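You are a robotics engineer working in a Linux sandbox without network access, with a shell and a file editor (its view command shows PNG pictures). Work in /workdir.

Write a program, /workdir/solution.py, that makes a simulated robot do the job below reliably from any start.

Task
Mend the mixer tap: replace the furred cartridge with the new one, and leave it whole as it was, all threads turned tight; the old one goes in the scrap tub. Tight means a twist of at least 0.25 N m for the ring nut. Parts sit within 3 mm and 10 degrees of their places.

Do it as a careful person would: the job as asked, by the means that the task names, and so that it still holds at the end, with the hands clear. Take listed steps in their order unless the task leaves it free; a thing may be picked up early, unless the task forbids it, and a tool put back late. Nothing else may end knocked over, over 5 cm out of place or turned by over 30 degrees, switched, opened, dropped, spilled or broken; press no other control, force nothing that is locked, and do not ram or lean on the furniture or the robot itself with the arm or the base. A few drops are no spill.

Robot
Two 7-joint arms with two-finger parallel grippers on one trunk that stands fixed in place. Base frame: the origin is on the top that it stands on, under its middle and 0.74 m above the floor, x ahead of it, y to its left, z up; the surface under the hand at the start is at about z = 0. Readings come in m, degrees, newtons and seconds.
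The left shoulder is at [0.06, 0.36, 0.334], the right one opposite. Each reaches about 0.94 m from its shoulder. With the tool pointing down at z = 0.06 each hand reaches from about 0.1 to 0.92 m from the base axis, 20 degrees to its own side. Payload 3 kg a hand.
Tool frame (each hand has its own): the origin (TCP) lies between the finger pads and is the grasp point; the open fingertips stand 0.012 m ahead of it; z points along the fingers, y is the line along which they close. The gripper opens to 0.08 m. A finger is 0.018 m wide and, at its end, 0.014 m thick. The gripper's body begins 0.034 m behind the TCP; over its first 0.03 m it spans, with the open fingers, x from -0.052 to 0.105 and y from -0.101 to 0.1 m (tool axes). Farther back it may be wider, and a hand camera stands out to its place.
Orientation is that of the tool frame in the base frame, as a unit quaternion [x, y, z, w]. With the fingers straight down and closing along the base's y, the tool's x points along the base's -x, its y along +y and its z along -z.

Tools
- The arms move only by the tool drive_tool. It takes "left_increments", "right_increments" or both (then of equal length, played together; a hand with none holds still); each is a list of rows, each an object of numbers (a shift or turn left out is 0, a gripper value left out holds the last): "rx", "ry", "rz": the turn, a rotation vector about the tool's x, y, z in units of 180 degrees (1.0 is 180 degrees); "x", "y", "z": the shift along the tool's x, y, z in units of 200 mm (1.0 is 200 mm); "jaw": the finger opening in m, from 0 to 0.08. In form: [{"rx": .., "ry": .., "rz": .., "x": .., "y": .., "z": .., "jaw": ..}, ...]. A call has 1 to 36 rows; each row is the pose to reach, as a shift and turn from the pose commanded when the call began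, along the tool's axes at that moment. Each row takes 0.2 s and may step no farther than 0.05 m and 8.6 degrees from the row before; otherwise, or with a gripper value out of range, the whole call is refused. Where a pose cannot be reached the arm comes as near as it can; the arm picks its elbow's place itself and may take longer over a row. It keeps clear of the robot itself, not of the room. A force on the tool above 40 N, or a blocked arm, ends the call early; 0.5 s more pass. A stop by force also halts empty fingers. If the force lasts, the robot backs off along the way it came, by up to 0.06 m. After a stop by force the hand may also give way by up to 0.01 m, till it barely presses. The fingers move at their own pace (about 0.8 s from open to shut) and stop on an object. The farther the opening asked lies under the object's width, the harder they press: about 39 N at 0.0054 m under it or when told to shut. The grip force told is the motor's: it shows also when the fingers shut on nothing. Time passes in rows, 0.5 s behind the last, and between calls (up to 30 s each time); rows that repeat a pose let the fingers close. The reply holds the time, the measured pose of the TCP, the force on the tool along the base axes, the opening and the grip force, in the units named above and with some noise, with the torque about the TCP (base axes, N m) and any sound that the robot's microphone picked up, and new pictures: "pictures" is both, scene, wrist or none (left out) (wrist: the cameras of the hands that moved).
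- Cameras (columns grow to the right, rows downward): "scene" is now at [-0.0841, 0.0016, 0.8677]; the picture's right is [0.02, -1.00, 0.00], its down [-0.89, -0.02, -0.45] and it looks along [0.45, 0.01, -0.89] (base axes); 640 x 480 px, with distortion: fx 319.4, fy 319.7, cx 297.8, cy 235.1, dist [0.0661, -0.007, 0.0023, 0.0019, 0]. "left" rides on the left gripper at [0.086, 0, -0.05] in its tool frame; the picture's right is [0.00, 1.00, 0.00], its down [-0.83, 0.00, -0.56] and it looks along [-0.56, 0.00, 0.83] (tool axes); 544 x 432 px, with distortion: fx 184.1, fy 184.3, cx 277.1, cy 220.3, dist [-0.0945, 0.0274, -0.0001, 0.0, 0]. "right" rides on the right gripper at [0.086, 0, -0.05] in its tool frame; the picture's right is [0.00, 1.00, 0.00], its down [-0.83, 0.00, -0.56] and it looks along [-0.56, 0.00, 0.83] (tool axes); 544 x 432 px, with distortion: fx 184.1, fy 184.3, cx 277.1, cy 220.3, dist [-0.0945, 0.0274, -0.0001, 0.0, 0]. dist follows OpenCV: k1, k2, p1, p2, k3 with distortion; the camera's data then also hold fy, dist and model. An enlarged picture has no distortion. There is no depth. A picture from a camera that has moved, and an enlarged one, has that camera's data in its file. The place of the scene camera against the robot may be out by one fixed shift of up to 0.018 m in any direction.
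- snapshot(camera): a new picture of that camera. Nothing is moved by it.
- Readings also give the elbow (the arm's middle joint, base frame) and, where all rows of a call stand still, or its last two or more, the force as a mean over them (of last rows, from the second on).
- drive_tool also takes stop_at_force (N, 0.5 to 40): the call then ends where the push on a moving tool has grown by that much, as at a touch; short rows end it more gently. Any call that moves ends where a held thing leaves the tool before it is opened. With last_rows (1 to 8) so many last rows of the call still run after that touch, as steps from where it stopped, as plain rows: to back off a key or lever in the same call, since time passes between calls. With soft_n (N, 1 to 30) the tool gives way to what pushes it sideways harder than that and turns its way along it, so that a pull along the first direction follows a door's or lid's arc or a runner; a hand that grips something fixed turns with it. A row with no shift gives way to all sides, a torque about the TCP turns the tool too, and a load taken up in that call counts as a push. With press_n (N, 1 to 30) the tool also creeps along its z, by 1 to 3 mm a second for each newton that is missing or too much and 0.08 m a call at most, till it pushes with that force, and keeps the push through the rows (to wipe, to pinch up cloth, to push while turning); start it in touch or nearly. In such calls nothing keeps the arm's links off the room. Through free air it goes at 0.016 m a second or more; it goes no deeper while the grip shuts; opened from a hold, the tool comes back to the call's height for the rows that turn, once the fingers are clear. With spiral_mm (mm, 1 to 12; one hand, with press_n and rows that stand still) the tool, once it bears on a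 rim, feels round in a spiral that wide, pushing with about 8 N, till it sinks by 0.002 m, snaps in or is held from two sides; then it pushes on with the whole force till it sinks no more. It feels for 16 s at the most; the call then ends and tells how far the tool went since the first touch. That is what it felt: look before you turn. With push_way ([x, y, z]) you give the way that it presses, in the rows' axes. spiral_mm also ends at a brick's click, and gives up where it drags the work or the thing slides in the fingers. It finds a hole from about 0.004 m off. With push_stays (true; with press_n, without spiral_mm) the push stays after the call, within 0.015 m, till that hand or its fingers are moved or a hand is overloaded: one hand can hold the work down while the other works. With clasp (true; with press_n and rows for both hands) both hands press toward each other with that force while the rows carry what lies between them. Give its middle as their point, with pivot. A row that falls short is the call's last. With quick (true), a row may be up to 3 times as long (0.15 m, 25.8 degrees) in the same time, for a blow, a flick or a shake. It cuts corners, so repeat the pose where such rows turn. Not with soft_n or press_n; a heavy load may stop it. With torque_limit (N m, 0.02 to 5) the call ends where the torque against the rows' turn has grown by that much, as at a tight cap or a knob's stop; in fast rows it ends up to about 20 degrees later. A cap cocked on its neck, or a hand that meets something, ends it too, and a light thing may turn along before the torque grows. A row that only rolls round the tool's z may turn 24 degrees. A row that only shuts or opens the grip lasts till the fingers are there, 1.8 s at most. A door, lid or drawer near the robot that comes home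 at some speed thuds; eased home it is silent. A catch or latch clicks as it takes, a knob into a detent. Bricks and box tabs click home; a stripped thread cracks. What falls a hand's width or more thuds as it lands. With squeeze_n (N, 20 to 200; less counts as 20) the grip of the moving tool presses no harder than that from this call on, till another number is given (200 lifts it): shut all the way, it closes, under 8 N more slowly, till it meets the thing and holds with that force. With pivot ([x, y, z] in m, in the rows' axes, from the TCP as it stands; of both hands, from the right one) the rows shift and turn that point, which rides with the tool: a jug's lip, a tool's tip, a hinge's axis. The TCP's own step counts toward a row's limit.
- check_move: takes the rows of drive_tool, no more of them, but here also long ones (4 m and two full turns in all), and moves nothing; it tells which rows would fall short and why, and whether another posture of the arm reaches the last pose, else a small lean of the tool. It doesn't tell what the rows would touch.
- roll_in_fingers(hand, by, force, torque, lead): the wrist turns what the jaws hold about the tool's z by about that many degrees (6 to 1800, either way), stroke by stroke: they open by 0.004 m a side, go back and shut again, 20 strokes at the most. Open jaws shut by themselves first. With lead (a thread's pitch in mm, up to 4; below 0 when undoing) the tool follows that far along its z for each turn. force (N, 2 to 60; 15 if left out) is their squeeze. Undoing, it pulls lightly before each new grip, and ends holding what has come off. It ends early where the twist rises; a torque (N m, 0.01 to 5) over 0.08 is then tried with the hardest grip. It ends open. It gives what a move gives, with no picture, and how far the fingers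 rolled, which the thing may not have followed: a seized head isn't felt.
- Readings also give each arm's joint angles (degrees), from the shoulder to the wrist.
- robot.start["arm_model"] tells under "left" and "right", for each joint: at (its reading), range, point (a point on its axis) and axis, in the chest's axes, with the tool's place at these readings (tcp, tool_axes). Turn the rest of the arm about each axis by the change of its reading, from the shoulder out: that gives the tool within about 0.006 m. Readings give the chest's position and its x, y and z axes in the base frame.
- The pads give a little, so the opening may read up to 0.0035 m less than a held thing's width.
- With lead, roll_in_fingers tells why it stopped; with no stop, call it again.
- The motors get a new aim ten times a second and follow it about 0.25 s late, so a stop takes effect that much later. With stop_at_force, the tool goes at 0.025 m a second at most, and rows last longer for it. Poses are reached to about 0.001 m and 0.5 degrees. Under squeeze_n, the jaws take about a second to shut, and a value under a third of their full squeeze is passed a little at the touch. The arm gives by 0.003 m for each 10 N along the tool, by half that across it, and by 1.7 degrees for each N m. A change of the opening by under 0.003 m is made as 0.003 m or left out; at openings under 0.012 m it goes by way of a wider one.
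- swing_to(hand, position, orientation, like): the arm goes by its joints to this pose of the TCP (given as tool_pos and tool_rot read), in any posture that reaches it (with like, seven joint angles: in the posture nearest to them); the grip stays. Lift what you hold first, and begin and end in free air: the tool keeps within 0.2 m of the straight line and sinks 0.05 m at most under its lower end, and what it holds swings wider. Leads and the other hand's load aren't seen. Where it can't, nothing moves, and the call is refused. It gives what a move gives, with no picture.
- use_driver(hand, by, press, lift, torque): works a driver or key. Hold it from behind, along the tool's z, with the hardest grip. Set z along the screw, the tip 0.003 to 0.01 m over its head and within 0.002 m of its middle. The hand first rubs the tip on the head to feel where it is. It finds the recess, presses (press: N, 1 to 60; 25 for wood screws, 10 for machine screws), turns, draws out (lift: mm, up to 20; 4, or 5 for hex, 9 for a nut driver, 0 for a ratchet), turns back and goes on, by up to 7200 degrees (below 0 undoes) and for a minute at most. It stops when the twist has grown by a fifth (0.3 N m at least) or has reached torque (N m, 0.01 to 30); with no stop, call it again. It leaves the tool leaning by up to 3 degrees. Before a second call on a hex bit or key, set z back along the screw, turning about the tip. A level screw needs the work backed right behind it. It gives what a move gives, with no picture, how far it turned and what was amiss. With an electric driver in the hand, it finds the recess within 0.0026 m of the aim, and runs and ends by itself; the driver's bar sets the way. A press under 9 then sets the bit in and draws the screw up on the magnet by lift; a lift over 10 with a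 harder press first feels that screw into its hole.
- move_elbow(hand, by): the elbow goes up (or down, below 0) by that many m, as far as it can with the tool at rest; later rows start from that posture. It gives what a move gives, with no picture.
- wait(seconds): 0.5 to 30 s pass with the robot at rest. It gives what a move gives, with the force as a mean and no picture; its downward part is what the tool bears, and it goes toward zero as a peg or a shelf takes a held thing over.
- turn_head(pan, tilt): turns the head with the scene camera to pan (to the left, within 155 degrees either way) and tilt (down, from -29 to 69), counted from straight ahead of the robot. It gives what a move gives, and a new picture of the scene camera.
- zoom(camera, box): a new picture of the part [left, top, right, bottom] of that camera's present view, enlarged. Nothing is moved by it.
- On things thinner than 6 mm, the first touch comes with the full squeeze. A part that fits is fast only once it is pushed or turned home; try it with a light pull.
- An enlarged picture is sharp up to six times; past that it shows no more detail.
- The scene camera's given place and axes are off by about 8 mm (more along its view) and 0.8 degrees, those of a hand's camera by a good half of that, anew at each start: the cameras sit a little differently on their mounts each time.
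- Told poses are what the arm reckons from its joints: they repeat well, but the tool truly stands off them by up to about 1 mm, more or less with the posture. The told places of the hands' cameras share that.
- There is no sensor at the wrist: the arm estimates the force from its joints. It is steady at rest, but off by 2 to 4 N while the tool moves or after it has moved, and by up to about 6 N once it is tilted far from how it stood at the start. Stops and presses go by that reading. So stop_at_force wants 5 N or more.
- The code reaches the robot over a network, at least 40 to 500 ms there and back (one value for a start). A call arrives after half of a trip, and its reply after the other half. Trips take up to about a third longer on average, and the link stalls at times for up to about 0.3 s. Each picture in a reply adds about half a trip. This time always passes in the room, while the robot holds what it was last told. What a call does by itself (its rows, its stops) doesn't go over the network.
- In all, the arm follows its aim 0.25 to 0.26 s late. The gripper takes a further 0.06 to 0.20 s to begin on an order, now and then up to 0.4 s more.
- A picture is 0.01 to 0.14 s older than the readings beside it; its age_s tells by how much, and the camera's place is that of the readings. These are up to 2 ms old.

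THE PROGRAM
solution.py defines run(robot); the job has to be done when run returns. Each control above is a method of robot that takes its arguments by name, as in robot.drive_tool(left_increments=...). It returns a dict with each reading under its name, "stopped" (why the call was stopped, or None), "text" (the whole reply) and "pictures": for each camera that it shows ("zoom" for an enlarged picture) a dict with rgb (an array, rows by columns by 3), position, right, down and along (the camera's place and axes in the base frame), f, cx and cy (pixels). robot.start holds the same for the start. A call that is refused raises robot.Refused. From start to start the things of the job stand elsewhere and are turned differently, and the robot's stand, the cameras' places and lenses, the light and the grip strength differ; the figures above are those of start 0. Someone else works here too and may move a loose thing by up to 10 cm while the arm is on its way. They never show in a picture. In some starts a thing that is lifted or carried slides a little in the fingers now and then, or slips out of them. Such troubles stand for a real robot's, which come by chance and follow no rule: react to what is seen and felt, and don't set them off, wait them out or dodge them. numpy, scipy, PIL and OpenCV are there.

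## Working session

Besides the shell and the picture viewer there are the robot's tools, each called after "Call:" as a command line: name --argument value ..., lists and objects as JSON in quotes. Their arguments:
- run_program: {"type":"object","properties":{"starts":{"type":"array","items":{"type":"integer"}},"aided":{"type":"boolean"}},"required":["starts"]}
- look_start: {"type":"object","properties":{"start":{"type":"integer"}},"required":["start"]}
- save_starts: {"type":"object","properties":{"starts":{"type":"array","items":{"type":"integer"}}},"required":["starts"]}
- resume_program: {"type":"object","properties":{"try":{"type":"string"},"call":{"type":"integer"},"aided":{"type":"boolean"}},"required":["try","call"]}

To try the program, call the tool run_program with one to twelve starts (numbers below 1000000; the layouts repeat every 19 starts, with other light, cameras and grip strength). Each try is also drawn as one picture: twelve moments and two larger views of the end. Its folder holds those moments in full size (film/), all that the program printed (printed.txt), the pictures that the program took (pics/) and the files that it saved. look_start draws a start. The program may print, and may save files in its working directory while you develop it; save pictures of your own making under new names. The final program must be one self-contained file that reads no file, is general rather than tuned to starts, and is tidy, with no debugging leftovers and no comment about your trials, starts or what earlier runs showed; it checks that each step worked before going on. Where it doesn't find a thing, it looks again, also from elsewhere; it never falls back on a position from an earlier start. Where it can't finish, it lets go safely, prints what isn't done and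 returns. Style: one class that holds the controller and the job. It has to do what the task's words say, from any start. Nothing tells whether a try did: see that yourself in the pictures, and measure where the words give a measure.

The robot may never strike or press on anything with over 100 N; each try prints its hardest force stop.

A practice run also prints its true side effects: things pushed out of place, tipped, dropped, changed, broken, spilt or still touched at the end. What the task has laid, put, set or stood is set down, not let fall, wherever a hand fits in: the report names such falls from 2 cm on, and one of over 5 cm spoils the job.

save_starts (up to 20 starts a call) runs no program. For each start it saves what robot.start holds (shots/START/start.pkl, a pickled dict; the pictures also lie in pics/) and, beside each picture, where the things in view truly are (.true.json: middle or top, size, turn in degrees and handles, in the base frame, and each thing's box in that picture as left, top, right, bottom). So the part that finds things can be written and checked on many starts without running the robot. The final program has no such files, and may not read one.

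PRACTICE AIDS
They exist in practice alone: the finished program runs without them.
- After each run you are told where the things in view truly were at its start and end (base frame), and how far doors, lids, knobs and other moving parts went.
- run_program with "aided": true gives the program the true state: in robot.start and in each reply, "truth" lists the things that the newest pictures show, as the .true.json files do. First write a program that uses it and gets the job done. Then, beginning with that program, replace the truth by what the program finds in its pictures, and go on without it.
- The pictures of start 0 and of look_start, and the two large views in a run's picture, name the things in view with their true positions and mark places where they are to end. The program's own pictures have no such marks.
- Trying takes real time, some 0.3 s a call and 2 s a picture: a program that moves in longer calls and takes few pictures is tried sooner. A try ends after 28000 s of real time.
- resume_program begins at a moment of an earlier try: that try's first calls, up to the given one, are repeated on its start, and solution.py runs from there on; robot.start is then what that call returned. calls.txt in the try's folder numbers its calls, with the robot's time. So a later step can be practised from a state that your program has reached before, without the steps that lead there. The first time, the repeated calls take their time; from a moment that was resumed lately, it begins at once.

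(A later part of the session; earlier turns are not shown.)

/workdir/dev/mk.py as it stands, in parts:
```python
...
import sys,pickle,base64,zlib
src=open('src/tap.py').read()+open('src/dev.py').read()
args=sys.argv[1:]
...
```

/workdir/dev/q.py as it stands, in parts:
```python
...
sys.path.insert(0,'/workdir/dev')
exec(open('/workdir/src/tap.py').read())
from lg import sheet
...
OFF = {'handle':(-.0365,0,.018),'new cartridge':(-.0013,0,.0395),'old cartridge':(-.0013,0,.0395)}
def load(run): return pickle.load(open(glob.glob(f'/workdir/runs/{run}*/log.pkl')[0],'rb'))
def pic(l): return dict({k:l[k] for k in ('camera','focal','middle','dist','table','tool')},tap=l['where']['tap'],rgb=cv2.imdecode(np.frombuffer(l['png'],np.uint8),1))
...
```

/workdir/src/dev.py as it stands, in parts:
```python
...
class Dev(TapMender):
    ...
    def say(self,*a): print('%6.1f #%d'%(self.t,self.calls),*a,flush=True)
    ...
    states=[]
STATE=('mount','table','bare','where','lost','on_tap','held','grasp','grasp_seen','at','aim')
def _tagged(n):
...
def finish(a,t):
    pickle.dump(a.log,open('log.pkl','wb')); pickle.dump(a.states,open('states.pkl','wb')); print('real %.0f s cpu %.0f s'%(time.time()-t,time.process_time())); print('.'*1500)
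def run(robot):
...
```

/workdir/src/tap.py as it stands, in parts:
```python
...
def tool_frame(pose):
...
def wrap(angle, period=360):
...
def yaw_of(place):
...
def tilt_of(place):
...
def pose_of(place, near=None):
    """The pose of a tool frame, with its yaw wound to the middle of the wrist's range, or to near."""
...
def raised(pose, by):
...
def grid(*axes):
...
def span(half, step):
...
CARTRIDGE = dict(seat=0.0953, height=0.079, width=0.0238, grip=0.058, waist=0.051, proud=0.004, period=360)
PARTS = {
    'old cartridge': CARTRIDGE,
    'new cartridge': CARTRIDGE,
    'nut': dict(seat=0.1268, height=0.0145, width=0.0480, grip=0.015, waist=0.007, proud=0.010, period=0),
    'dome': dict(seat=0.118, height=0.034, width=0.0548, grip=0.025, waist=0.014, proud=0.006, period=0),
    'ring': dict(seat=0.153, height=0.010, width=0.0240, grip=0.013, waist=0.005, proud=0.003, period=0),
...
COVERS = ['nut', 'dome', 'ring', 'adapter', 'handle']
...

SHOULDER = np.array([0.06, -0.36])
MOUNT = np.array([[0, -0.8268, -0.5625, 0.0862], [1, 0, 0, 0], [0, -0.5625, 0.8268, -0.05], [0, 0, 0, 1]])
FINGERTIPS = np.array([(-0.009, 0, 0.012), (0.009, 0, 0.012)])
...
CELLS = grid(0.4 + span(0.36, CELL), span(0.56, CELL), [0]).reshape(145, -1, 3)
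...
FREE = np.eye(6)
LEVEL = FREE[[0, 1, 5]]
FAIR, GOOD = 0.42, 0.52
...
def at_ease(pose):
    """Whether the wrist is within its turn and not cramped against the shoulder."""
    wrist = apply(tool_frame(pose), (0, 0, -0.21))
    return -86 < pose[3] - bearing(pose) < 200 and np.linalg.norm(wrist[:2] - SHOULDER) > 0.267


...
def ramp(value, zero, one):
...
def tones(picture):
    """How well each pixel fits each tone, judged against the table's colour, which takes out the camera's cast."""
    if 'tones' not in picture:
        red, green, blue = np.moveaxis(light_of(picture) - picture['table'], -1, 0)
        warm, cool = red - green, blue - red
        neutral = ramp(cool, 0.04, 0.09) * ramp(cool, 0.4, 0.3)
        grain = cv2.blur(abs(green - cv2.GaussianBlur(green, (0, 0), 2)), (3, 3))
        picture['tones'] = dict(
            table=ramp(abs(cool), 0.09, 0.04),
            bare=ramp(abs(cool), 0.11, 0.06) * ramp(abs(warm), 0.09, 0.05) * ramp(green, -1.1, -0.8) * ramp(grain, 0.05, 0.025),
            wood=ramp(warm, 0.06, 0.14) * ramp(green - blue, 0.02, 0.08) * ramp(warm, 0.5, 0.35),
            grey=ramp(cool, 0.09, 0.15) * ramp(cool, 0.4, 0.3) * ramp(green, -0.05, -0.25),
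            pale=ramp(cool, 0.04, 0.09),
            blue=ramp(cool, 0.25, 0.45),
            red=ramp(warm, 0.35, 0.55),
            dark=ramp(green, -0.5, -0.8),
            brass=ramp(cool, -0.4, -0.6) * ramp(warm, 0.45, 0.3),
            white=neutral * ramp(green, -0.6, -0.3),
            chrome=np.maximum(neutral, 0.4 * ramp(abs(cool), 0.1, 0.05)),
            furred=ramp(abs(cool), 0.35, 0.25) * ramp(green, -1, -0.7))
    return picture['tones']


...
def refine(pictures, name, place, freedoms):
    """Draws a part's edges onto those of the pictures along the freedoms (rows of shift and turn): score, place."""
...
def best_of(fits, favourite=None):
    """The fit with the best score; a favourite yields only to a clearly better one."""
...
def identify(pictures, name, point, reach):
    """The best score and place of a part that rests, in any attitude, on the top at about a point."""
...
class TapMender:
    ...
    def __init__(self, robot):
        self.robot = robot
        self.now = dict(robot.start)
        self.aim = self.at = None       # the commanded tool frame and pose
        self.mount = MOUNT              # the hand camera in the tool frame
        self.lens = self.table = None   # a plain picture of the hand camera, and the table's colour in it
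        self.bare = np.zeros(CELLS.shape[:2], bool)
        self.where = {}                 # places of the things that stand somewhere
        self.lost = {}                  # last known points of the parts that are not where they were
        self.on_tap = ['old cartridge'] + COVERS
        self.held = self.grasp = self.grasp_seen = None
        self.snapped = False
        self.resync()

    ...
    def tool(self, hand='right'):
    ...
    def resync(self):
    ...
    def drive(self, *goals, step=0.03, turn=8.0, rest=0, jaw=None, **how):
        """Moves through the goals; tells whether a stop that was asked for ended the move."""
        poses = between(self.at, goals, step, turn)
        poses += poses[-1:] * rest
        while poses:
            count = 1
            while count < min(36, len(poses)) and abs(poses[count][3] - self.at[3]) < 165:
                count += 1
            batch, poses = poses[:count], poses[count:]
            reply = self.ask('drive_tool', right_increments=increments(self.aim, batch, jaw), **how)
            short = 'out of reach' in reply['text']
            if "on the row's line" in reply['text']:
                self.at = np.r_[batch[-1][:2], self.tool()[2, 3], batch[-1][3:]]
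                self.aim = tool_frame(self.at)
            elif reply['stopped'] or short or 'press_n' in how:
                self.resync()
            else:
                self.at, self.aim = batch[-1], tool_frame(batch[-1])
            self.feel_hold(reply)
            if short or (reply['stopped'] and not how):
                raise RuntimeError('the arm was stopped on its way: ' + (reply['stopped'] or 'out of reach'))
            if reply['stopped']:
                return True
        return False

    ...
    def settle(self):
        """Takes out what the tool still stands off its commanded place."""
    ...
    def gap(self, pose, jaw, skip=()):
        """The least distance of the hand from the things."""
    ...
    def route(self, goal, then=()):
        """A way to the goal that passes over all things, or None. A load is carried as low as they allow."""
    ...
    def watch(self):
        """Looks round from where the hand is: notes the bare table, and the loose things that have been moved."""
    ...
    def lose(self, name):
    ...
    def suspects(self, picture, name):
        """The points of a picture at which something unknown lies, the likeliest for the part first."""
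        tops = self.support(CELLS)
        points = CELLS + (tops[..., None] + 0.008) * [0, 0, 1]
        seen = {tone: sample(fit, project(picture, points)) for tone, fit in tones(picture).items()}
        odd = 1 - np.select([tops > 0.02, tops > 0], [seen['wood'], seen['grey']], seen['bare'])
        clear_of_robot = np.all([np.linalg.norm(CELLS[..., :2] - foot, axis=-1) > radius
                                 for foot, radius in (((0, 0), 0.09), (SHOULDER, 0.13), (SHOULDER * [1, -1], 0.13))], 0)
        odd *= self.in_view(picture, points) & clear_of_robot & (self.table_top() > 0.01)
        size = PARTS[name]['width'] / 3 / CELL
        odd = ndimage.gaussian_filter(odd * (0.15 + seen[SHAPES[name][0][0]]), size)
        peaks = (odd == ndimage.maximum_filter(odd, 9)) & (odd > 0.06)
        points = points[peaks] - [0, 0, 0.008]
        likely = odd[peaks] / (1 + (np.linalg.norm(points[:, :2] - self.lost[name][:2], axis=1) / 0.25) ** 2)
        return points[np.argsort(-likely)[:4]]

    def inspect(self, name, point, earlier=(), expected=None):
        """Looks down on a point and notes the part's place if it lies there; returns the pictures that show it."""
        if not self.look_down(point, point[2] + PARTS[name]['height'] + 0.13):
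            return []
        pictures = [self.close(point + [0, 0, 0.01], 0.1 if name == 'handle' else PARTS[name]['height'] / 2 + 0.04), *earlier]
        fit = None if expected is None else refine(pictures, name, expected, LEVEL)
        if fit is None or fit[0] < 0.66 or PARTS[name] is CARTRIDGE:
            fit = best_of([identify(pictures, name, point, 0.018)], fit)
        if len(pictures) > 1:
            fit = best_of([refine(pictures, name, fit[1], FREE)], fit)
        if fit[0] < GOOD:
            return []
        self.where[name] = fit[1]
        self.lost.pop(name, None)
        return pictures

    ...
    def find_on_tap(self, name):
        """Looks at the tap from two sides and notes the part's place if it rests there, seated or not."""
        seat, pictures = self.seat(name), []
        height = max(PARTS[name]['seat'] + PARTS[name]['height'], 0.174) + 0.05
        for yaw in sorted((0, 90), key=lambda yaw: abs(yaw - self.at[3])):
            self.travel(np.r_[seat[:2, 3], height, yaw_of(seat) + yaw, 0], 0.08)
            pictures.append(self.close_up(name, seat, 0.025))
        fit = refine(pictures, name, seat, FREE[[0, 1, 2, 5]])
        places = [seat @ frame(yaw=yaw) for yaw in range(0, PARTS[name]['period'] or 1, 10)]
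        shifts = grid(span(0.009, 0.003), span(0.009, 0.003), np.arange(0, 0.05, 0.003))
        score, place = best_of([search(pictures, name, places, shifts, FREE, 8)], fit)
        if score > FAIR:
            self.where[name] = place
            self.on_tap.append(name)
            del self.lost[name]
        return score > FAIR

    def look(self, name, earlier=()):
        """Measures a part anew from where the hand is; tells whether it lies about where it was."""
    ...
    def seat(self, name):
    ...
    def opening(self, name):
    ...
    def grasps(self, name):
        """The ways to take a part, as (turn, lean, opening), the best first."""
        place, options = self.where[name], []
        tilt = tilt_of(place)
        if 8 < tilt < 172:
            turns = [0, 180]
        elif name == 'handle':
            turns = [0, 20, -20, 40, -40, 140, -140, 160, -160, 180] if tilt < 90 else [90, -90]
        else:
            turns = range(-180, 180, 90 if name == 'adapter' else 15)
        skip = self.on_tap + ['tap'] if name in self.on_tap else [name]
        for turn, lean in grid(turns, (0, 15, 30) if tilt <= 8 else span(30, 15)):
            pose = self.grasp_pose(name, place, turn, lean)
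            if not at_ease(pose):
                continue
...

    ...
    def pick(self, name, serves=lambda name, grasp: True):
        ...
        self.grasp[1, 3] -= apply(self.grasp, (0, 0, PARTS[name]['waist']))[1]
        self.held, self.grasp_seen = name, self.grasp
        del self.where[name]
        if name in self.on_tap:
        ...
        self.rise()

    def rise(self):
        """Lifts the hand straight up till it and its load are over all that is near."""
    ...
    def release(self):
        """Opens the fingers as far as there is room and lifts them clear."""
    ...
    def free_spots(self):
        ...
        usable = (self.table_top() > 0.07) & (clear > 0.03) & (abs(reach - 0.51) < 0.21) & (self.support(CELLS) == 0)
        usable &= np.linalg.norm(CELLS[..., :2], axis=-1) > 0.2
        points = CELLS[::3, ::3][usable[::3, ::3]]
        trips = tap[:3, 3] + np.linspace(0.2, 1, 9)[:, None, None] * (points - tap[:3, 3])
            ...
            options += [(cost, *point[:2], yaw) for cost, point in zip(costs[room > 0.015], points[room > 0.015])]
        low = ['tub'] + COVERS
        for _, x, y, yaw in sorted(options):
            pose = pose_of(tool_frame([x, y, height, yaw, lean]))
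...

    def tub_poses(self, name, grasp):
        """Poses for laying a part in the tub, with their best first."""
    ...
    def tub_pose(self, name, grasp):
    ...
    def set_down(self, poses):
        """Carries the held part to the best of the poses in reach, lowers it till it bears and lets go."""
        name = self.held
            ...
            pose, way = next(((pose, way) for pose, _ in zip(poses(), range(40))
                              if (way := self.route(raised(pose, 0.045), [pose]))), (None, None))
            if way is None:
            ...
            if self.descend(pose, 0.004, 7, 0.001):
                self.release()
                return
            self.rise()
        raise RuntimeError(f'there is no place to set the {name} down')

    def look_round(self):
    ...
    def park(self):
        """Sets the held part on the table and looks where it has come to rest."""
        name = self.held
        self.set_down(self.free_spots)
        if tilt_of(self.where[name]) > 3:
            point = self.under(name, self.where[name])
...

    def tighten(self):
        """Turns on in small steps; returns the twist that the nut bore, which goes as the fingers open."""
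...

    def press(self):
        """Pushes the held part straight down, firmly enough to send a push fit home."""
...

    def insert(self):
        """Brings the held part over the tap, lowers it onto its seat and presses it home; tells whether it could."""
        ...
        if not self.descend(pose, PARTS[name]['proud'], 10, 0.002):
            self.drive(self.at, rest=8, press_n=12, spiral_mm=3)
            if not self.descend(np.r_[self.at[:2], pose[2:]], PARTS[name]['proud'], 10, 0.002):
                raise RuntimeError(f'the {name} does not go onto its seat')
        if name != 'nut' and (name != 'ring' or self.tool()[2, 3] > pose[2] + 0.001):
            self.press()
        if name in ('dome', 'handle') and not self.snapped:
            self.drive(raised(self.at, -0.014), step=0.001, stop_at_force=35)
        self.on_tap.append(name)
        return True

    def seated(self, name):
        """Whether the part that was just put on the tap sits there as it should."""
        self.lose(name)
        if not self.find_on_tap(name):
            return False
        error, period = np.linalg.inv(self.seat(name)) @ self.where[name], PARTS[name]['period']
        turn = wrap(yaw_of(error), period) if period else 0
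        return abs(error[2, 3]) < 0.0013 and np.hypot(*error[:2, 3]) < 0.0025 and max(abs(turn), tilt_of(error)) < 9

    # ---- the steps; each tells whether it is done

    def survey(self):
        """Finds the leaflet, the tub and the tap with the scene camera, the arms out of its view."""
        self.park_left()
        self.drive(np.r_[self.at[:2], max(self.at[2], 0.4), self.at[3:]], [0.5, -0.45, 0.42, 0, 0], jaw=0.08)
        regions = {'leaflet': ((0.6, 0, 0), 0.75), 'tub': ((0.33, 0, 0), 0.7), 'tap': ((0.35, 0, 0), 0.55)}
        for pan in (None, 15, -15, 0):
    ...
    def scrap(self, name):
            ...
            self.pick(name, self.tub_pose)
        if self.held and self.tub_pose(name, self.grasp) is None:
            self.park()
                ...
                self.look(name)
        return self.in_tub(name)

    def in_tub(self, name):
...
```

```bash
cd /workdir; sed -i "s#f'/workdir/runs/{run}\*/log.pkl')\[0\]#f'/workdir/runs/{run}/log.pkl' if 'start' in run else f'/workdir/runs/{run}*/log.pkl')[0]#" dev/q.py; python - <<'EOF'
s=open('src/tap.py').read()
def rep(a,b,n=1):
    global s
    assert s.count(a)==n,(a,s.count(a))
    s=s.replace(a,b)
def between(a,b,new):
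    global s
    i=s.index(a); j=s.index(b,i); s=s[:i]+new+s[j:]
rep("white=neutral * ramp(green, -0.6, -0.3),","white=ramp(cool - 0.15 * green.clip(None, 0), 0.04, 0.09) * ramp(cool, 0.4, 0.3) * ramp(green, -0.7, -0.45),")
rep("np.linalg.norm(wrist[:2] - SHOULDER) > 0.267","np.linalg.norm(wrist[:2] - SHOULDER) > 0.29")
rep("grid(turns, (0, 15, 30) if tilt <= 8 else span(30, 15))","grid(turns, (0, 15, 30, 45) if tilt <= 8 else (-30, -15, 0, 15, 30, 45))")
rep("SHOULDER = np.array([0.06, -0.36])\n","SHOULDER, LEFT_SHOULDER = np.array([0.06, -0.36]), np.array([0.06, 0.36])\n")
rep("(SHOULDER * [1, -1], 0.13)","(LEFT_SHOULDER, 0.13)")
# inspect: an expected place needs less proof
between("        fit = None if expected is None else refine(","        self.where[name] = fit[1]\n","""        fit = None if expected is None else refine(pictures, name, expected, LEVEL)
        needed = FAIR if fit and fit[0] > FAIR else GOOD
        if fit is None or fit[0] < 0.66 or PARTS[name] is CARTRIDGE:
            fit = best_of([identify(pictures, name, point, 0.018)], fit)
        if len(pictures) > 1:
            fit = best_of([refine(pictures, name, fit[1], FREE)], fit)
        if fit[0] < needed:
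            return []
""")
rep('''        if score > FAIR:
            self.where[name] = place
            self.on_tap.append(name)
            del self.lost[name]
        return score > FAIR
''','''        if score > GOOD:
            self.where[name] = place
            self.on_tap.append(name)
            del self.lost[name]
        return score > GOOD
''')
# parking
rep("        usable &= np.linalg.norm(CELLS[..., :2], axis=-1) > 0.2\n",
    "        usable &= (np.linalg.norm(CELLS[..., :2], axis=-1) > 0.2) & (np.linalg.norm(CELLS[..., :2] - LEFT_SHOULDER, axis=-1) > 0.29)\n")
between("        low = ['tub'] + COVERS\n","    def tub_poses","""        offered = [self.taken_at] * 2
        for _, x, y, yaw in sorted(options):
            if (np.linalg.norm(np.array(offered) - (x, y), axis=1) < 0.04).sum() < 2:
                pose = pose_of(tool_frame([x, y, height, yaw, lean]))
                upright = np.r_[x, y, PARTS[name]['grip'], pose[3], 0]
                if all(at_ease(hand) and self.gap(hand, self.opening(name)) > 0.007
                       and self.gap(hand, 0.08, ['tub'] + COVERS) > 0.025 for hand in (pose, upright)):
                    offered.append((x, y))
                    yield pose

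""")
rep("        self.snapped = False\n        self.resync()","        self.taken_at = SHOULDER        # where the held part was taken\n        self.snapped = False\n        self.resync()")
rep("        self.held, self.grasp_seen = name, self.grasp\n","        self.held, self.grasp_seen, self.taken_at = name, self.grasp, pose[:2]\n")
rep('''lowers it till it bears and lets go."""''','''lowers it till it bears and lets go; tells whether it could."""''')
rep("self.route(raised(pose, 0.045), [pose]))), (None, None))","self.route(raised(pose, 0.045), [pose, raised(pose, 0.11)]))), (None, None))")
rep('''                self.release()
                return
            self.rise()
        raise RuntimeError(f'there is no place to set the {name} down')
''','''                self.release()
                return True
            self.rise()
        return False
''')
rep('''        self.set_down(self.free_spots)
        if tilt_of''','''        if not self.set_down(self.free_spots):
            raise RuntimeError(f'there is no place to set the {name} down')
        if tilt_of''')
between("        if self.held and self.tub_pose(name, self.grasp) is None:","        return self.in_tub(name)","""        if self.held and self.set_down(lambda: self.tub_poses(name, self.grasp)):
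            self.watch()
            if name in self.where:
                self.look(name)
        elif self.held:
            self.park()
""")
# pressing
between("    def press(self):","    def insert(self):",'''    def press(self, depth):
        """Pushes straight down, firmly enough to send a push fit home."""
        self.drive(raised(self.at, -depth - 0.016), step=0.001, stop_at_force=30)

    def push_home(self, name):
        """Presses on a part's top with the fingertips, which stand astride its hole."""
        place, top = self.where[name], PARTS[name]['height'] + 0.012
        pose = np.r_[place[:2, 3], place[2, 3] + top, self.at[3], 0]
        self.drive(raised(pose, 0.03), rest=1, jaw={'dome': 0.034, 'ring': 0.014}.get(name, 0.002))
        self.settle()
        self.drive(raised(pose, 0.002), step=0.005, stop_at_force=12)
        self.press(self.at[2] - PARTS[name]['seat'] - top)
        self.drive(raised(pose, 0.03), step=0.01)

''')
rep('''            self.press()
        if name in ('dome', 'handle') and not self.snapped:
            self.drive(raised(self.at, -0.014), step=0.001, stop_at_force=35)
''','''            self.press(self.at[2] - pose[2])
''')
between("    def seated(self, name):","    # ---- the steps",'''    def seated(self, name):
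        """Whether the part just put on the tap sits as it should. One that is proud or has not snapped gets a push."""
        for pushed in (False, True):
            self.lose(name)
            if not self.find_on_tap(name):
                return False
            error, period = np.linalg.inv(self.seat(name)) @ self.where[name], PARTS[name]['period']
            turn = wrap(yaw_of(error), period) if period else 0
            if np.hypot(*error[:2, 3]) > 0.0025 or max(abs(turn), tilt_of(error)) > 9:
                return False
            home = abs(error[2, 3]) < 0.0013
            if pushed or name == 'nut' or home and (self.snapped or name not in ('dome', 'handle')):
                return home
            self.push_home(name)

''')
rep("elif reply['stopped'] or short or 'press_n' in how:","elif reply['stopped'] or short:")
rep('''            self.drive(self.at, rest=8, press_n=12, spiral_mm=3)
''','''            self.drive(self.at, rest=8, press_n=12, spiral_mm=3)
            self.drive(raised(self.at, 0.006), rest=1)
            self.resync()
''')
open('src/tap.py','w').write(s)
d=open('src/dev.py').read()
i=d.index("    def press(self"); j=d.index("    def tighten")
d=d[:i]+"""    def press(self,d):
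        z=self.tool()[2,3]; super().press(d); self.say('  pressed by %.1f of %.1f'%((z-self.tool()[2,3])*1000,d*1000),self.now['right_wrist_force'])
    def push_home(self,n): self.say('  PUSH HOME',n,self.snapped); super().push_home(n)
"""+d[j:]
d=d.replace("'grasp_seen','at','aim')","'grasp_seen','at','aim','taken_at')")
open('src/dev.py','w').write(d)
EOF
python dev/n2.py | grep start16; grep -n "spiral" -B3 -A8 src/tap.py
```

```text
032_start16 101 park/look q 0.73 tone 0.86 green 0.11 cool 0.15 | table green -0.01 cool -0.02
032_start16 483 pick/inspect q 0.51 tone 0.69 green -0.33 cool 0.07 | table green -0.40 cool -0.05
032_start16 496 pick/look q 0.74 tone 0.91 green 0.11 cool 0.15 | table green -0.06 cool -0.02
1165-        self.settle()
1166-        self.snapped = False
1167-        if not self.descend(pose, PARTS[name]['proud'], 10, 0.002):
1168:            self.drive(self.at, rest=8, press_n=12, spiral_mm=3)
1169-            self.drive(raised(self.at, 0.006), rest=1)
1170-            self.resync()
1171-            if not self.descend(np.r_[self.at[:2], pose[2:]], PARTS[name]['proud'], 10, 0.002):
1172-                raise RuntimeError(f'the {name} does not go onto its seat')
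1173-        if name != 'nut' and (name != 'ring' or self.tool()[2, 3] > pose[2] + 0.001):
1174-            self.press(self.at[2] - pose[2])
1175-        self.on_tap.append(name)
1176-        return True
```

```bash
cd /workdir; python dev/mk.py; sed -i "s/print('.'\*1500)/print('.'*1700)/" src/dev.py; python dev/mk.py
```

```text
(no output)
```

Call:
run_program --starts '[1,14,15,17,6,11,12,13,18,0,3,5]' --aided true

```text
start 1: the program ran to its end; ended at 1002 s after 588 calls; force stops 0; side effects: none; picture: runs/033_start1/film.png
truly, at the start (base frame, m): new cartridge middle [0.273, -0.073, 0.04], turned 28.0 degrees; dome cover middle [0.355, 0.05, 0.135], turned -90.0 degrees; mixer handle middle [0.318, 0.05, 0.174], turned -90.0 degrees; scrap tub top [0.308, -0.241, 0.004], turned 26.0 degrees; leaflet middle [0.567, -0.037, 0.133], turned -96.0 degrees
truly, at the end (base frame, m): dome cover middle [0.355, 0.05, 0.135], turned -95.0 degrees; mixer handle middle [0.318, 0.05, 0.174], turned -90.0 degrees; furred cartridge middle [0.327, -0.234, 0.044], turned -65.0 degrees; scrap tub top [0.308, -0.241, 0.004], turned 26.0 degrees; leaflet middle [0.569, -0.036, 0.133], turned -96.0 degrees; scrap tub middle [0.308, -0.241, 0.02], turned 26.0 degrees
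0.2 0.2] pitch 0.5  err [ 0.5 -0.4  0.3] yaw 1 tilt 0
 975.0 #571   hold handle q 0.69 seen-grasp [-0.3  0.2  0.2] pitch 0.3  err [ 1.2 -0.8  0.6] yaw 1 tilt 0
 984.7 #576       drive_tool stopped in row 15 : force z 0.1769 F [-2.1, -0.7, 0.3] w 0.046
 984.7 #576   descend True over 1.4 side [ 0.4 -0.2] [ 0.3552  0.0501  0.1755  0.2873 -0.18  ]
 987.8 #577       drive_tool heard: snap | stopped in row 11 : force z 0.1757 F [-1.9, -0.2, 0.4] w 0.046
 987.8 #577   pressed by 1.2 of 1.4 [-1.9, -0.2, 0.4]
 999.6 #587   on tap? handle q 0.73 at [0.3551 0.0499 0.156 ] yaw -0.2 tilt 0.0 | err [ 0.6  0.  -0. ] yaw -0 tilt 0
 999.6 #587   SEATED handle [ 0.  -0.1 -0. ]
 999.6 #587 STEP withdraw
The tap is whole again with the new cartridge in it, and the old one is in the tub.
real 821 s cpu 30 s
.................................................................................................................................................................................................................................................................................................................................................................................................................................................................................................................................................................................................................................................................................................................................................................................................................................................................................................................................................................................................................................................................................................................................................................................................................................................................................................................................................................................................................................................................................................................................................................................................................................................................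...................................................................................................

start 14: the program ran to its end; ended at 870 s after 565 calls; force stops 0; side effects: none; picture: runs/033_start14/film.png
truly, at the start (base frame, m): new cartridge middle [0.428, 0.111, 0.04], turned 10.0 degrees; dome cover middle [0.305, 0.15, 0.135], turned -90.0 degrees; mixer handle middle [0.268, 0.15, 0.174], turned -90.0 degrees; scrap tub top [0.386, -0.15, 0.004], turned 2.0 degrees; leaflet middle [0.581, 0.241, 0.133], turned -85.0 degrees
truly, at the end (base frame, m): new cartridge middle [0.303, 0.15, 0.134], turned -90.0 degrees; dome cover middle [0.305, 0.15, 0.135], turned -89.0 degrees; mixer handle middle [0.268, 0.15, 0.174], turned -90.0 degrees; furred cartridge middle [0.39, -0.15, 0.044], turned -58.0 degrees; scrap tub top [0.386, -0.15, 0.004], turned 2.0 degrees; leaflet middle [0.581, 0.241, 0.133], turned -85.0 degrees; scrap tub middle [0.386, -0.15, 0.02], turned 2.0 degrees
 0.6 -0.1 -0.3] pitch 0.3  err [0.9 0.6 0. ] yaw 1 tilt 0
 846.5 #550   hold handle q 0.68 seen-grasp [ 0.5 -0.  -0.2] pitch 0.3  err [1.  0.2 0.2] yaw 1 tilt 1
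 853.4 #553       drive_tool stopped in row 15 : force z 0.1772 F [-1.1, 0.3, -0.2] w 0.0459
 853.4 #553   descend True over 1.2 side [-0.1  0.7] [ 0.3043  0.1499  0.176   1.2045 -0.0265]
 857.5 #554       drive_tool heard: snap | stopped in row 17 : force z 0.176 F [-1.7, 0.0, 0.2] w 0.0459
 857.5 #554   pressed by 1.2 of 1.2 [-1.7, 0.0, 0.2]
 868.0 #564   on tap? handle q 0.77 at [0.3049 0.1499 0.1559] yaw -0.3 tilt 0.0 | err [ 0.4  0.1 -0.1] yaw -0 tilt 0
 868.0 #564   SEATED handle [ 0.1 -0.  -0.1]
 868.0 #564 STEP withdraw
The tap is whole again with the new cartridge in it, and the old one is in the tub.
real 745 s cpu 24 s
....................................................................................................................................................................................................................................................................................................................................................................................................................................................................................................................................................................................................................................................................................................................................................................................................................................................................................................................................................................................................................................................................................................................................................................................................................................................................................................................................................................................................................................................................................................................................................................................................................................................................................................................................................................

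start 15: the program ran to its end; ended at 952 s after 542 calls; force stops 0; side effects: none; picture: runs/033_start15/film.png
truly, at the start (base frame, m): new cartridge middle [0.425, 0.16, 0.04], turned 138.0 degrees; dome cover middle [0.355, 0.1, 0.135], turned -90.0 degrees; mixer handle middle [0.318, 0.1, 0.174], turned -90.0 degrees; scrap tub top [0.154, -0.136, 0.004], turned 35.0 degrees; leaflet middle [0.642, 0.029, 0.133], turned -85.0 degrees
truly, at the end (base frame, m): new cartridge middle [0.354, 0.1, 0.134], turned -89.0 degrees; dome cover middle [0.355, 0.1, 0.135], turned -91.0 degrees; mixer handle middle [0.318, 0.099, 0.174], turned -88.0 degrees; furred cartridge middle [0.148, -0.132, 0.044], turned -22.0 degrees; leaflet middle [0.642, 0.029, 0.133], turned -85.0 degrees; scrap tub middle [0.154, -0.136, 0.02], turned 35.0 degrees
seen-grasp [0.6 0.2 0. ] pitch 0.4  err [1.  0.9 0.2] yaw -1 tilt 0
 923.4 #525   hold handle q 0.71 seen-grasp [0.8 0.2 0.1] pitch 0.6  err [ 1.1  0.6 -0.1] yaw -1 tilt 0
 933.5 #530       drive_tool stopped in row 15 : force z 0.1782 F [1.5, 1.8, -0.6] w 0.046
 933.5 #530   descend True over 1.4 side [ 0.9 -0.1] [0.3542 0.1005 0.1768 1.219  0.0002]
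 937.4 #531       drive_tool heard: snap | stopped in row 15 : force z 0.177 F [2.2, 1.7, 0.5] w 0.046
 937.4 #531   pressed by 1.2 of 1.4 [2.2, 1.7, 0.5]
 949.6 #541   on tap? handle q 0.76 at [0.3549 0.1007 0.1558] yaw 1.5 tilt 0.0 | err [ 0.4  0.7 -0.2] yaw -1 tilt 0
 949.6 #541   SEATED handle [ 0.2  0.1 -0.2]
 949.6 #541 STEP withdraw
The tap is whole again with the new cartridge in it, and the old one is in the tub.
real 794 s cpu 25 s
....................................................................................................................................................................................................................................................................................................................................................................................................................................................................................................................................................................................................................................................................................................................................................................................................................................................................................................................................................................................................................................................................................................................................................................................................................................................................................................................................................................................................................................................................................................................................................................................................................................................................................................................................................................

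start 17: the program ran to its end; ended at 947 s after 624 calls; force stops 0; side effects: none; picture: runs/033_start17/film.png
truly, at the start (base frame, m): new cartridge middle [0.202, 0.187, 0.04], turned 39.0 degrees; dome cover middle [0.355, 0.15, 0.135], turned -90.0 degrees; mixer handle middle [0.318, 0.15, 0.174], turned -90.0 degrees; scrap tub top [0.307, -0.068, 0.004], turned 32.0 degrees; leaflet middle [0.58, 0.147, 0.133], turned -83.0 degrees; scrap tub middle [0.307, -0.068, 0.02], turned 32.0 degrees
truly, at the end (base frame, m): dome cover middle [0.355, 0.15, 0.135], turned -89.0 degrees; mixer handle middle [0.318, 0.149, 0.174], turned -89.0 degrees; furred cartridge middle [0.31, -0.076, 0.044], turned -42.0 degrees; scrap tub top [0.307, -0.068, 0.004], turned 32.0 degrees; leaflet middle [0.58, 0.147, 0.133], turned -83.0 degrees; scrap tub middle [0.307, -0.068, 0.02], turned 32.0 degrees
0.3] pitch 0.2  err [ 0.2  0.3 -0. ] yaw -0 tilt 0
 919.9 #607   hold handle q 0.65 seen-grasp [ 0.9  0.2 -0.3] pitch 0.2  err [ 0.1  0.3 -0.2] yaw -0 tilt 0
 929.1 #612       drive_tool stopped in row 15 : force z 0.1769 F [-1.3, -1.4, -0.3] w 0.0461
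 929.1 #612   descend True over 1.0 side [0.6 0.1] [ 0.354   0.1502  0.1759  0.7889 -0.0094]
 933.0 #613       drive_tool heard: snap | stopped in row 16 : force z 0.1755 F [-0.6, -0.7, -1.3] w 0.0461
 933.0 #613   pressed by 1.4 of 1.0 [-0.6, -0.7, -1.3]
 944.0 #623   on tap? handle q 0.73 at [0.3543 0.1504 0.1556] yaw 0.9 tilt 0.0 | err [-0.2  0.8 -0.4] yaw -0 tilt 0
 944.0 #623   SEATED handle [ 0.   0.2 -0.4]
 944.0 #623 STEP withdraw
The tap is whole again with the new cartridge in it, and the old one is in the tub.
real 786 s cpu 29 s
....................................................................................................................................................................................................................................................................................................................................................................................................................................................................................................................................................................................................................................................................................................................................................................................................................................................................................................................................................................................................................................................................................................................................................................................................................................................................................................................................................................................................................................................................................................................................................................................................................................................................................................................................................................

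start 6: the program ran to its end; ended at 796 s after 499 calls; force stops 0; side effects: none; picture: runs/033_start6/film.png
truly, at the start (base frame, m): new cartridge middle [0.112, 0.016, 0.04], turned 35.0 degrees; dome cover middle [0.355, 0.1, 0.135], turned -90.0 degrees; mixer handle middle [0.318, 0.1, 0.174], turned -90.0 degrees; scrap tub top [0.409, -0.103, 0.004], turned -74.0 degrees; leaflet middle [0.638, 0.114, 0.133], turned -91.0 degrees; scrap tub middle [0.409, -0.103, 0.02], turned -74.0 degrees
truly, at the end (base frame, m): dome cover middle [0.355, 0.1, 0.135], turned -90.0 degrees; mixer handle middle [0.318, 0.099, 0.174], turned -89.0 degrees; furred cartridge middle [0.409, -0.107, 0.044], turned -55.0 degrees; scrap tub top [0.409, -0.103, 0.004], turned -74.0 degrees; leaflet middle [0.638, 0.114, 0.133], turned -91.0 degrees; scrap tub middle [0.409, -0.103, 0.02], turned -74.0 degrees
.    ] yaw -0.9 tilt 0.0 | err [1.4 0.6 0. ] yaw -1 tilt 0
 764.8 #477   hold handle q 0.76 seen-grasp [ 0.3 -0.1 -0.2] pitch 0.2  err [1.4 0.4 0. ] yaw -1 tilt 0
 772.9 #484   hold handle q 0.71 seen-grasp [ 0.3 -0.2 -0.2] pitch 0.2  err [1.3 0.7 0.2] yaw -0 tilt 0
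 779.5 #487   descend True over 1.1 side [0.  0.4] [0.3554 0.0999 0.1766 0.7609 0.2295]
 783.0 #488       drive_tool heard: snap | stopped in row 13 : force z 0.1766 F [4.1, 1.4, 0.2] w 0.046
 783.0 #488   pressed by 1.1 of -3.0 [4.1, 1.4, 0.2]
 793.7 #498   on tap? handle q 0.74 at [0.3553 0.0997 0.1561] yaw 1.0 tilt 0.0 | err [0.9 0.1 0.1] yaw 0 tilt 0
 793.7 #498   SEATED handle [ 0.1 -0.2  0.1]
 793.7 #498 STEP withdraw
The tap is whole again with the new cartridge in it, and the old one is in the tub.
real 714 s cpu 27 s
....................................................................................................................................................................................................................................................................................................................................................................................................................................................................................................................................................................................................................................................................................................................................................................................................................................................................................................................................................................................................................................................................................................................................................................................................................................................................................................................................................................................................................................................................................................................................................................................................................................................................................................................................................................

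start 11: the program ran to its end; ended at 814 s after 534 calls; force stops 0; side effects: none; picture: runs/033_start11/film.png
truly, at the start (base frame, m): new cartridge middle [0.229, -0.034, 0.04], turned -63.0 degrees; dome cover middle [0.355, 0.1, 0.135], turned -90.0 degrees; mixer handle middle [0.318, 0.1, 0.174], turned -90.0 degrees; scrap tub top [0.347, -0.23, 0.004], turned -105.0 degrees; leaflet middle [0.617, 0.113, 0.133], turned -87.0 degrees
truly, at the end (base frame, m): dome cover middle [0.355, 0.1, 0.135], turned -89.0 degrees; mixer handle middle [0.318, 0.1, 0.174], turned -90.0 degrees; furred cartridge middle [0.354, -0.23, 0.044], turned -65.0 degrees; scrap tub top [0.347, -0.23, 0.004], turned -105.0 degrees; leaflet middle [0.617, 0.113, 0.133], turned -87.0 degrees; scrap tub middle [0.347, -0.23, 0.02], turned -105.0 degrees
.  -0.3 -0.9] pitch 0.4  err [ 1.4 -0.5 -0.5] yaw -1 tilt 0
 789.3 #517   hold handle q 0.70 seen-grasp [ 0.8 -0.2 -0.8] pitch 0.2  err [ 1.   0.4 -0.5] yaw -1 tilt 0
 797.9 #522       drive_tool stopped in row 15 : force z 0.177 F [-0.7, -1.3, 1.1] w 0.046
 797.9 #522   descend True over 0.3 side [0.6 0.3] [ 0.3547  0.1     0.1767 -1.1639 -0.1447]
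 801.4 #523       drive_tool heard: snap | stopped in row 14 : force z 0.176 F [-1.3, -0.2, 0.6] w 0.046
 801.4 #523   pressed by 1.0 of 0.3 [-1.3, -0.2, 0.6]
 811.5 #533   on tap? handle q 0.74 at [0.3547 0.1    0.156 ] yaw -0.9 tilt 0.0 | err [0.2 0.5 0. ] yaw -1 tilt 0
 811.5 #533   SEATED handle [ 0.3 -0.   0. ]
 811.5 #533 STEP withdraw
The tap is whole again with the new cartridge in it, and the old one is in the tub.
real 719 s cpu 29 s
....................................................................................................................................................................................................................................................................................................................................................................................................................................................................................................................................................................................................................................................................................................................................................................................................................................................................................................................................................................................................................................................................................................................................................................................................................................................................................................................................................................................................................................................................................................................................................................................................................................................................................................................................................................

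start 12: the program ran to its end; ended at 785 s after 557 calls; force stops 0; side effects: none; picture: runs/033_start12/film.png
truly, at the start (base frame, m): new cartridge middle [0.391, 0.034, 0.04], turned -160.0 degrees; dome cover middle [0.305, 0.15, 0.135], turned -90.0 degrees; mixer handle middle [0.268, 0.15, 0.174], turned -90.0 degrees; scrap tub top [0.273, -0.126, 0.004], turned 32.0 degrees; leaflet middle [0.58, 0.042, 0.133], turned -97.0 degrees; scrap tub middle [0.273, -0.126, 0.02], turned 32.0 degrees
truly, at the end (base frame, m): new cartridge middle [0.304, 0.15, 0.134], turned -89.0 degrees; dome cover middle [0.305, 0.15, 0.135], turned -89.0 degrees; mixer handle middle [0.268, 0.149, 0.174], turned -89.0 degrees; furred cartridge middle [0.275, -0.128, 0.044], turned -43.0 degrees; scrap tub top [0.273, -0.126, 0.004], turned 32.0 degrees; leaflet middle [0.58, 0.042, 0.133], turned -97.0 degrees; scrap tub middle [0.273, -0.126, 0.02], turned 32.0 degrees
.64 seen-grasp [ 0.4  0.2 -0.2] pitch 0.2  err [ 0.  -0.8 -0.1] yaw 0 tilt 0
 767.5 #544       drive_tool stopped in row 11 : force z 0.1853 F [1.1, -1.4, -2.5] w 0.0459
 769.8 #545       drive_tool stopped in row 7 : force z 0.1766 F [1.5, -0.1, 0.5] w 0.0459
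 769.8 #545   descend True over 1.2 side [0.4 0.4] [0.304  0.1497 0.1754 1.0432 0.1168]
 773.5 #546       drive_tool heard: snap | stopped in row 16 : force z 0.1754 F [1.0, -0.9, 0.0] w 0.0459
 773.5 #546   pressed by 1.2 of 1.2 [1.0, -0.9, 0.0]
 782.9 #556   on tap? handle q 0.76 at [0.3044 0.1497 0.1558] yaw 0.9 tilt 0.0 | err [-0.1  0.2 -0.2] yaw -0 tilt 0
 782.9 #556   SEATED handle [ 0.1  0.1 -0.2]
 782.9 #556 STEP withdraw
The tap is whole again with the new cartridge in it, and the old one is in the tub.
real 688 s cpu 27 s
....................................................................................................................................................................................................................................................................................................................................................................................................................................................................................................................................................................................................................................................................................................................................................................................................................................................................................................................................................................................................................................................................................................................................................................................................................................................................................................................................................................................................................................................................................................................................................................................................................................................................................................................................................................

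start 13: the program ran to its end; ended at 751 s after 522 calls; force stops 0; side effects: none; picture: runs/033_start13/film.png
truly, at the start (base frame, m): new cartridge middle [0.401, -0.079, 0.04], turned 92.0 degrees; dome cover middle [0.355, 0.1, 0.135], turned -90.0 degrees; mixer handle middle [0.318, 0.1, 0.174], turned -90.0 degrees; scrap tub top [0.203, -0.086, 0.004], turned 128.0 degrees; leaflet middle [0.585, 0.085, 0.133], turned -79.0 degrees
truly, at the end (base frame, m): new cartridge middle [0.353, 0.1, 0.135], turned -90.0 degrees; dome cover middle [0.355, 0.1, 0.135], turned -90.0 degrees; mixer handle middle [0.318, 0.1, 0.174], turned -90.0 degrees; furred cartridge middle [0.202, -0.085, 0.044], turned -27.0 degrees; scrap tub top [0.203, -0.086, 0.004], turned 128.0 degrees; leaflet middle [0.585, 0.085, 0.133], turned -79.0 degrees; scrap tub middle [0.203, -0.086, 0.02], turned 128.0 degrees
.2 -0. ] pitch 0.4  err [0.9 0.4 0.6] yaw -0 tilt 0
 728.2 #505   hold handle q 0.68 seen-grasp [ 0.  -0.2  0. ] pitch 0.2  err [ 1.3 -0.4  0.9] yaw -0 tilt 0
 736.2 #510       drive_tool stopped in row 15 : force z 0.1775 F [0.9, -3.0, -0.6] w 0.0461
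 736.2 #510   descend True over 1.8 side [-0.1  0.4] [ 0.3555  0.0996  0.1757 -0.4355 -0.5714]
 739.5 #511       drive_tool heard: snap | stopped in row 13 : force z 0.176 F [2.4, -1.9, -0.8] w 0.0461
 739.5 #511   pressed by 1.5 of 1.8 [2.4, -1.9, -0.8]
 749.0 #521   on tap? handle q 0.75 at [0.3555 0.0995 0.1559] yaw -0.7 tilt 0.0 | err [ 1.   0.  -0.1] yaw -1 tilt 0
 749.0 #521   SEATED handle [-0.  -0.  -0.1]
 749.0 #521 STEP withdraw
The tap is whole again with the new cartridge in it, and the old one is in the tub.
real 670 s cpu 25 s
....................................................................................................................................................................................................................................................................................................................................................................................................................................................................................................................................................................................................................................................................................................................................................................................................................................................................................................................................................................................................................................................................................................................................................................................................................................................................................................................................................................................................................................................................................................................................................................................................................................................................................................................................................................

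start 18: the program ran to its end; ended at 858 s after 567 calls; force stops 0; side effects: none; picture: runs/033_start18/film.png
truly, at the start (base frame, m): new cartridge middle [0.257, -0.077, 0.04], turned -175.0 degrees; dome cover middle [0.255, 0.1, 0.135], turned -90.0 degrees; mixer handle middle [0.218, 0.1, 0.174], turned -90.0 degrees; scrap tub top [0.131, -0.062, 0.004], turned -3.0 degrees; leaflet middle [0.455, 0.048, 0.133], turned -90.0 degrees
truly, at the end (base frame, m): dome cover middle [0.255, 0.1, 0.135], turned -89.0 degrees; mixer handle middle [0.218, 0.099, 0.174], turned -89.0 degrees; furred cartridge middle [0.13, -0.065, 0.044], turned -14.0 degrees; scrap tub top [0.131, -0.062, 0.004], turned -3.0 degrees; leaflet middle [0.455, 0.048, 0.133], turned -90.0 degrees; scrap tub middle [0.131, -0.062, 0.02], turned -3.0 degrees
-grasp [ 0.8  0.1 -1. ] pitch 0.2  err [ 1.4 -0.3 -0. ] yaw 1 tilt 0
 834.8 #551   hold handle q 0.68 seen-grasp [ 1.1  0.2 -1. ] pitch 0.6  err [ 1.4 -0.6 -0.7] yaw 1 tilt 0
 842.0 #555       drive_tool stopped in row 15 : force z 0.1777 F [-0.1, 0.7, 1.2] w 0.0459
 842.0 #555   descend True over 0.8 side [-0.  0.] [ 0.2554  0.1     0.1769  1.4492 -0.2307]
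 845.8 #556       drive_tool heard: snap | stopped in row 16 : force z 0.1765 F [0.5, 1.6, 0.6] w 0.0459
 845.8 #556   pressed by 1.2 of 0.8 [0.5, 1.6, 0.6]
 855.5 #566   on tap? handle q 0.71 at [0.2552 0.1    0.156 ] yaw 0.3 tilt 0.0 | err [0.7 0.8 0. ] yaw -1 tilt 0
 855.5 #566   SEATED handle [0. 0. 0.]
 855.5 #566 STEP withdraw
The tap is whole again with the new cartridge in it, and the old one is in the tub.
real 733 s cpu 23 s
....................................................................................................................................................................................................................................................................................................................................................................................................................................................................................................................................................................................................................................................................................................................................................................................................................................................................................................................................................................................................................................................................................................................................................................................................................................................................................................................................................................................................................................................................................................................................................................................................................................................................................................................................................................

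start 0: the program ran to its end; ended at 812 s after 533 calls; force stops 0; side effects: none; picture: runs/033_start0/film.png
truly, at the start (base frame, m): new cartridge middle [0.297, 0.049, 0.04], turned -61.0 degrees; dome cover middle [0.305, 0.2, 0.135], turned -90.0 degrees; mixer handle middle [0.268, 0.2, 0.174], turned -90.0 degrees; scrap tub top [0.294, -0.166, 0.004], turned -54.0 degrees; leaflet middle [0.561, 0.079, 0.133], turned -74.0 degrees
truly, at the end (base frame, m): new cartridge middle [0.303, 0.2, 0.134], turned -90.0 degrees; dome cover middle [0.305, 0.2, 0.135], turned -86.0 degrees; mixer handle middle [0.268, 0.199, 0.174], turned -88.0 degrees; furred cartridge middle [0.296, -0.164, 0.044], turned -50.0 degrees; scrap tub top [0.294, -0.166, 0.004], turned -54.0 degrees; leaflet middle [0.561, 0.079, 0.133], turned -74.0 degrees
7 seen-grasp [ 0.5  0.1 -0.4] pitch 0.3  err [0.8 0.3 0.3] yaw -1 tilt 0
 787.5 #516   hold handle q 0.69 seen-grasp [ 0.3  0.1 -0.3] pitch 0.3  err [1.2 0.5 0.4] yaw -1 tilt 0
 796.2 #521       drive_tool stopped in row 15 : force z 0.1776 F [0.7, -0.8, 0.0] w 0.046
 796.2 #521   descend True over 1.6 side [0.3 0.3] [0.3045 0.1999 0.176  0.9401 0.0506]
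 799.9 #522       drive_tool heard: snap | stopped in row 15 : force z 0.1765 F [0.2, 0.0, -0.2] w 0.046
 799.9 #522   pressed by 1.1 of 1.6 [0.2, 0.0, -0.2]
 810.2 #532   on tap? handle q 0.72 at [0.3051 0.2001 0.1563] yaw 1.1 tilt 0.0 | err [0.6 0.4 0.3] yaw -1 tilt 0
 810.2 #532   SEATED handle [0.4 0.1 0.3]
 810.2 #532 STEP withdraw
The tap is whole again with the new cartridge in it, and the old one is in the tub.
real 699 s cpu 24 s
....................................................................................................................................................................................................................................................................................................................................................................................................................................................................................................................................................................................................................................................................................................................................................................................................................................................................................................................................................................................................................................................................................................................................................................................................................................................................................................................................................................................................................................................................................................................................................................................................................................................................................................................................................................

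start 3: the program ran to its end; ended at 1027 s after 587 calls; force stops 0; side effects: none; picture: runs/033_start3/film.png
truly, at the start (base frame, m): new cartridge middle [0.36, 0.01, 0.04], turned -115.0 degrees; dome cover middle [0.355, 0.15, 0.135], turned -90.0 degrees; mixer handle middle [0.318, 0.15, 0.174], turned -90.0 degrees; scrap tub top [0.369, -0.174, 0.004], turned -167.0 degrees
truly, at the end (base frame, m): new cartridge middle [0.353, 0.15, 0.135], turned -90.0 degrees; dome cover middle [0.355, 0.15, 0.135], turned -90.0 degrees; mixer handle middle [0.318, 0.15, 0.174], turned -90.0 degrees; furred cartridge middle [0.367, -0.169, 0.044], turned -59.0 degrees; scrap tub top [0.369, -0.174, 0.004], turned -167.0 degrees; leaflet middle [0.67, 0.094, 0.133], turned -90.0 degrees; scrap tub middle [0.369, -0.174, 0.02], turned -167.0 degrees
lt 0.2 | err [ 1.9 -0.3 -0.5] yaw 1 tilt 0
 988.6 #563   hold handle q 0.65 seen-grasp [ 0.9  0.3 -0.7] pitch 0.2  err [ 1.8  0.  -0.5] yaw -0 tilt 0
 998.1 #570   hold handle q 0.63 seen-grasp [ 0.8  0.3 -0.6] pitch 0.2  err [ 1.8  0.6 -0.3] yaw 0 tilt 0
1007.9 #575   descend True over 0.5 side [0.8 0.8] [ 0.3549  0.1499  0.1762 20.6007  0.1176]
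1011.7 #576       drive_tool heard: snap | stopped in row 13 : force z 0.1756 F [-2.2, 0.5, 1.0] w 0.0458
1011.7 #576   pressed by 1.1 of -3.0 [-2.2, 0.5, 1.0]
1024.3 #586   on tap? handle q 0.79 at [0.3554 0.1501 0.1558] yaw 0.1 tilt 0.0 | err [ 0.9  0.  -0.2] yaw 0 tilt 0
1024.3 #586   SEATED handle [ 0.3  0.1 -0.2]
1024.3 #586 STEP withdraw
The tap is whole again with the new cartridge in it, and the old one is in the tub.
real 859 s cpu 31 s
....................................................................................................................................................................................................................................................................................................................................................................................................................................................................................................................................................................................................................................................................................................................................................................................................................................................................................................................................................................................................................................................................................................................................................................................................................................................................................................................................................................................................................................................................................................................................................................................................................................................................................................................................................................

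start 5: the program ran to its end; ended at 781 s after 527 calls; force stops 0; side effects: none; picture: runs/033_start5/film.png
truly, at the start (base frame, m): new cartridge middle [0.406, 0.008, 0.04], turned 26.0 degrees; dome cover middle [0.355, 0.2, 0.135], turned -90.0 degrees; mixer handle middle [0.318, 0.2, 0.174], turned -90.0 degrees; scrap tub top [0.235, -0.148, 0.004], turned -79.0 degrees; leaflet middle [0.643, 0.177, 0.133], turned -84.0 degrees
truly, at the end (base frame, m): new cartridge middle [0.354, 0.2, 0.135], turned -91.0 degrees; dome cover middle [0.355, 0.2, 0.135], turned -90.0 degrees; mixer handle middle [0.318, 0.2, 0.174], turned -90.0 degrees; furred cartridge middle [0.248, -0.126, 0.044], turned -39.0 degrees; scrap tub top [0.235, -0.148, 0.004], turned -79.0 degrees; leaflet middle [0.643, 0.177, 0.133], turned -84.0 degrees
    0.0554 -0.0002] yaw -0.7 tilt 0.0 | err [ 1.5  0.8 -0.2] yaw -1 tilt 0
 751.6 #505   hold handle q 0.77 seen-grasp [ 0.9 -0.1 -0.5] pitch 0.2  err [ 1.5  0.5 -0.2] yaw -1 tilt 0
 759.2 #512   hold handle q 0.69 seen-grasp [ 0.9 -0.1 -0.5] pitch 0.2  err [1.8 0.4 0.4] yaw -1 tilt 0
 765.5 #515   descend True over 1.0 side [0.5 0.6] [ 0.3551  0.1999  0.1758 -0.7173 -0.2281]
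 768.7 #516       drive_tool heard: snap z 0.1758 F [-4.7, -12.9, 30.7] w 0.046
 768.7 #516   pressed by 1.0 of -3.0 [-4.7, -12.9, 30.7]
 779.3 #526   on tap? handle q 0.76 at [0.3552 0.2    0.156 ] yaw -0.5 tilt 0.0 | err [0.7 0.3 0. ] yaw -1 tilt 0
 779.3 #526   SEATED handle [0. 0. 0.]
 779.3 #526 STEP withdraw
The tap is whole again with the new cartridge in it, and the old one is in the tub.
real 682 s cpu 24 s
....................................................................................................................................................................................................................................................................................................................................................................................................................................................................................................................................................................................................................................................................................................................................................................................................................................................................................................................................................................................................................................................................................................................................................................................................................................................................................................................................................................................................................................................................................................................................................................................................................................................................................................................................................................
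```

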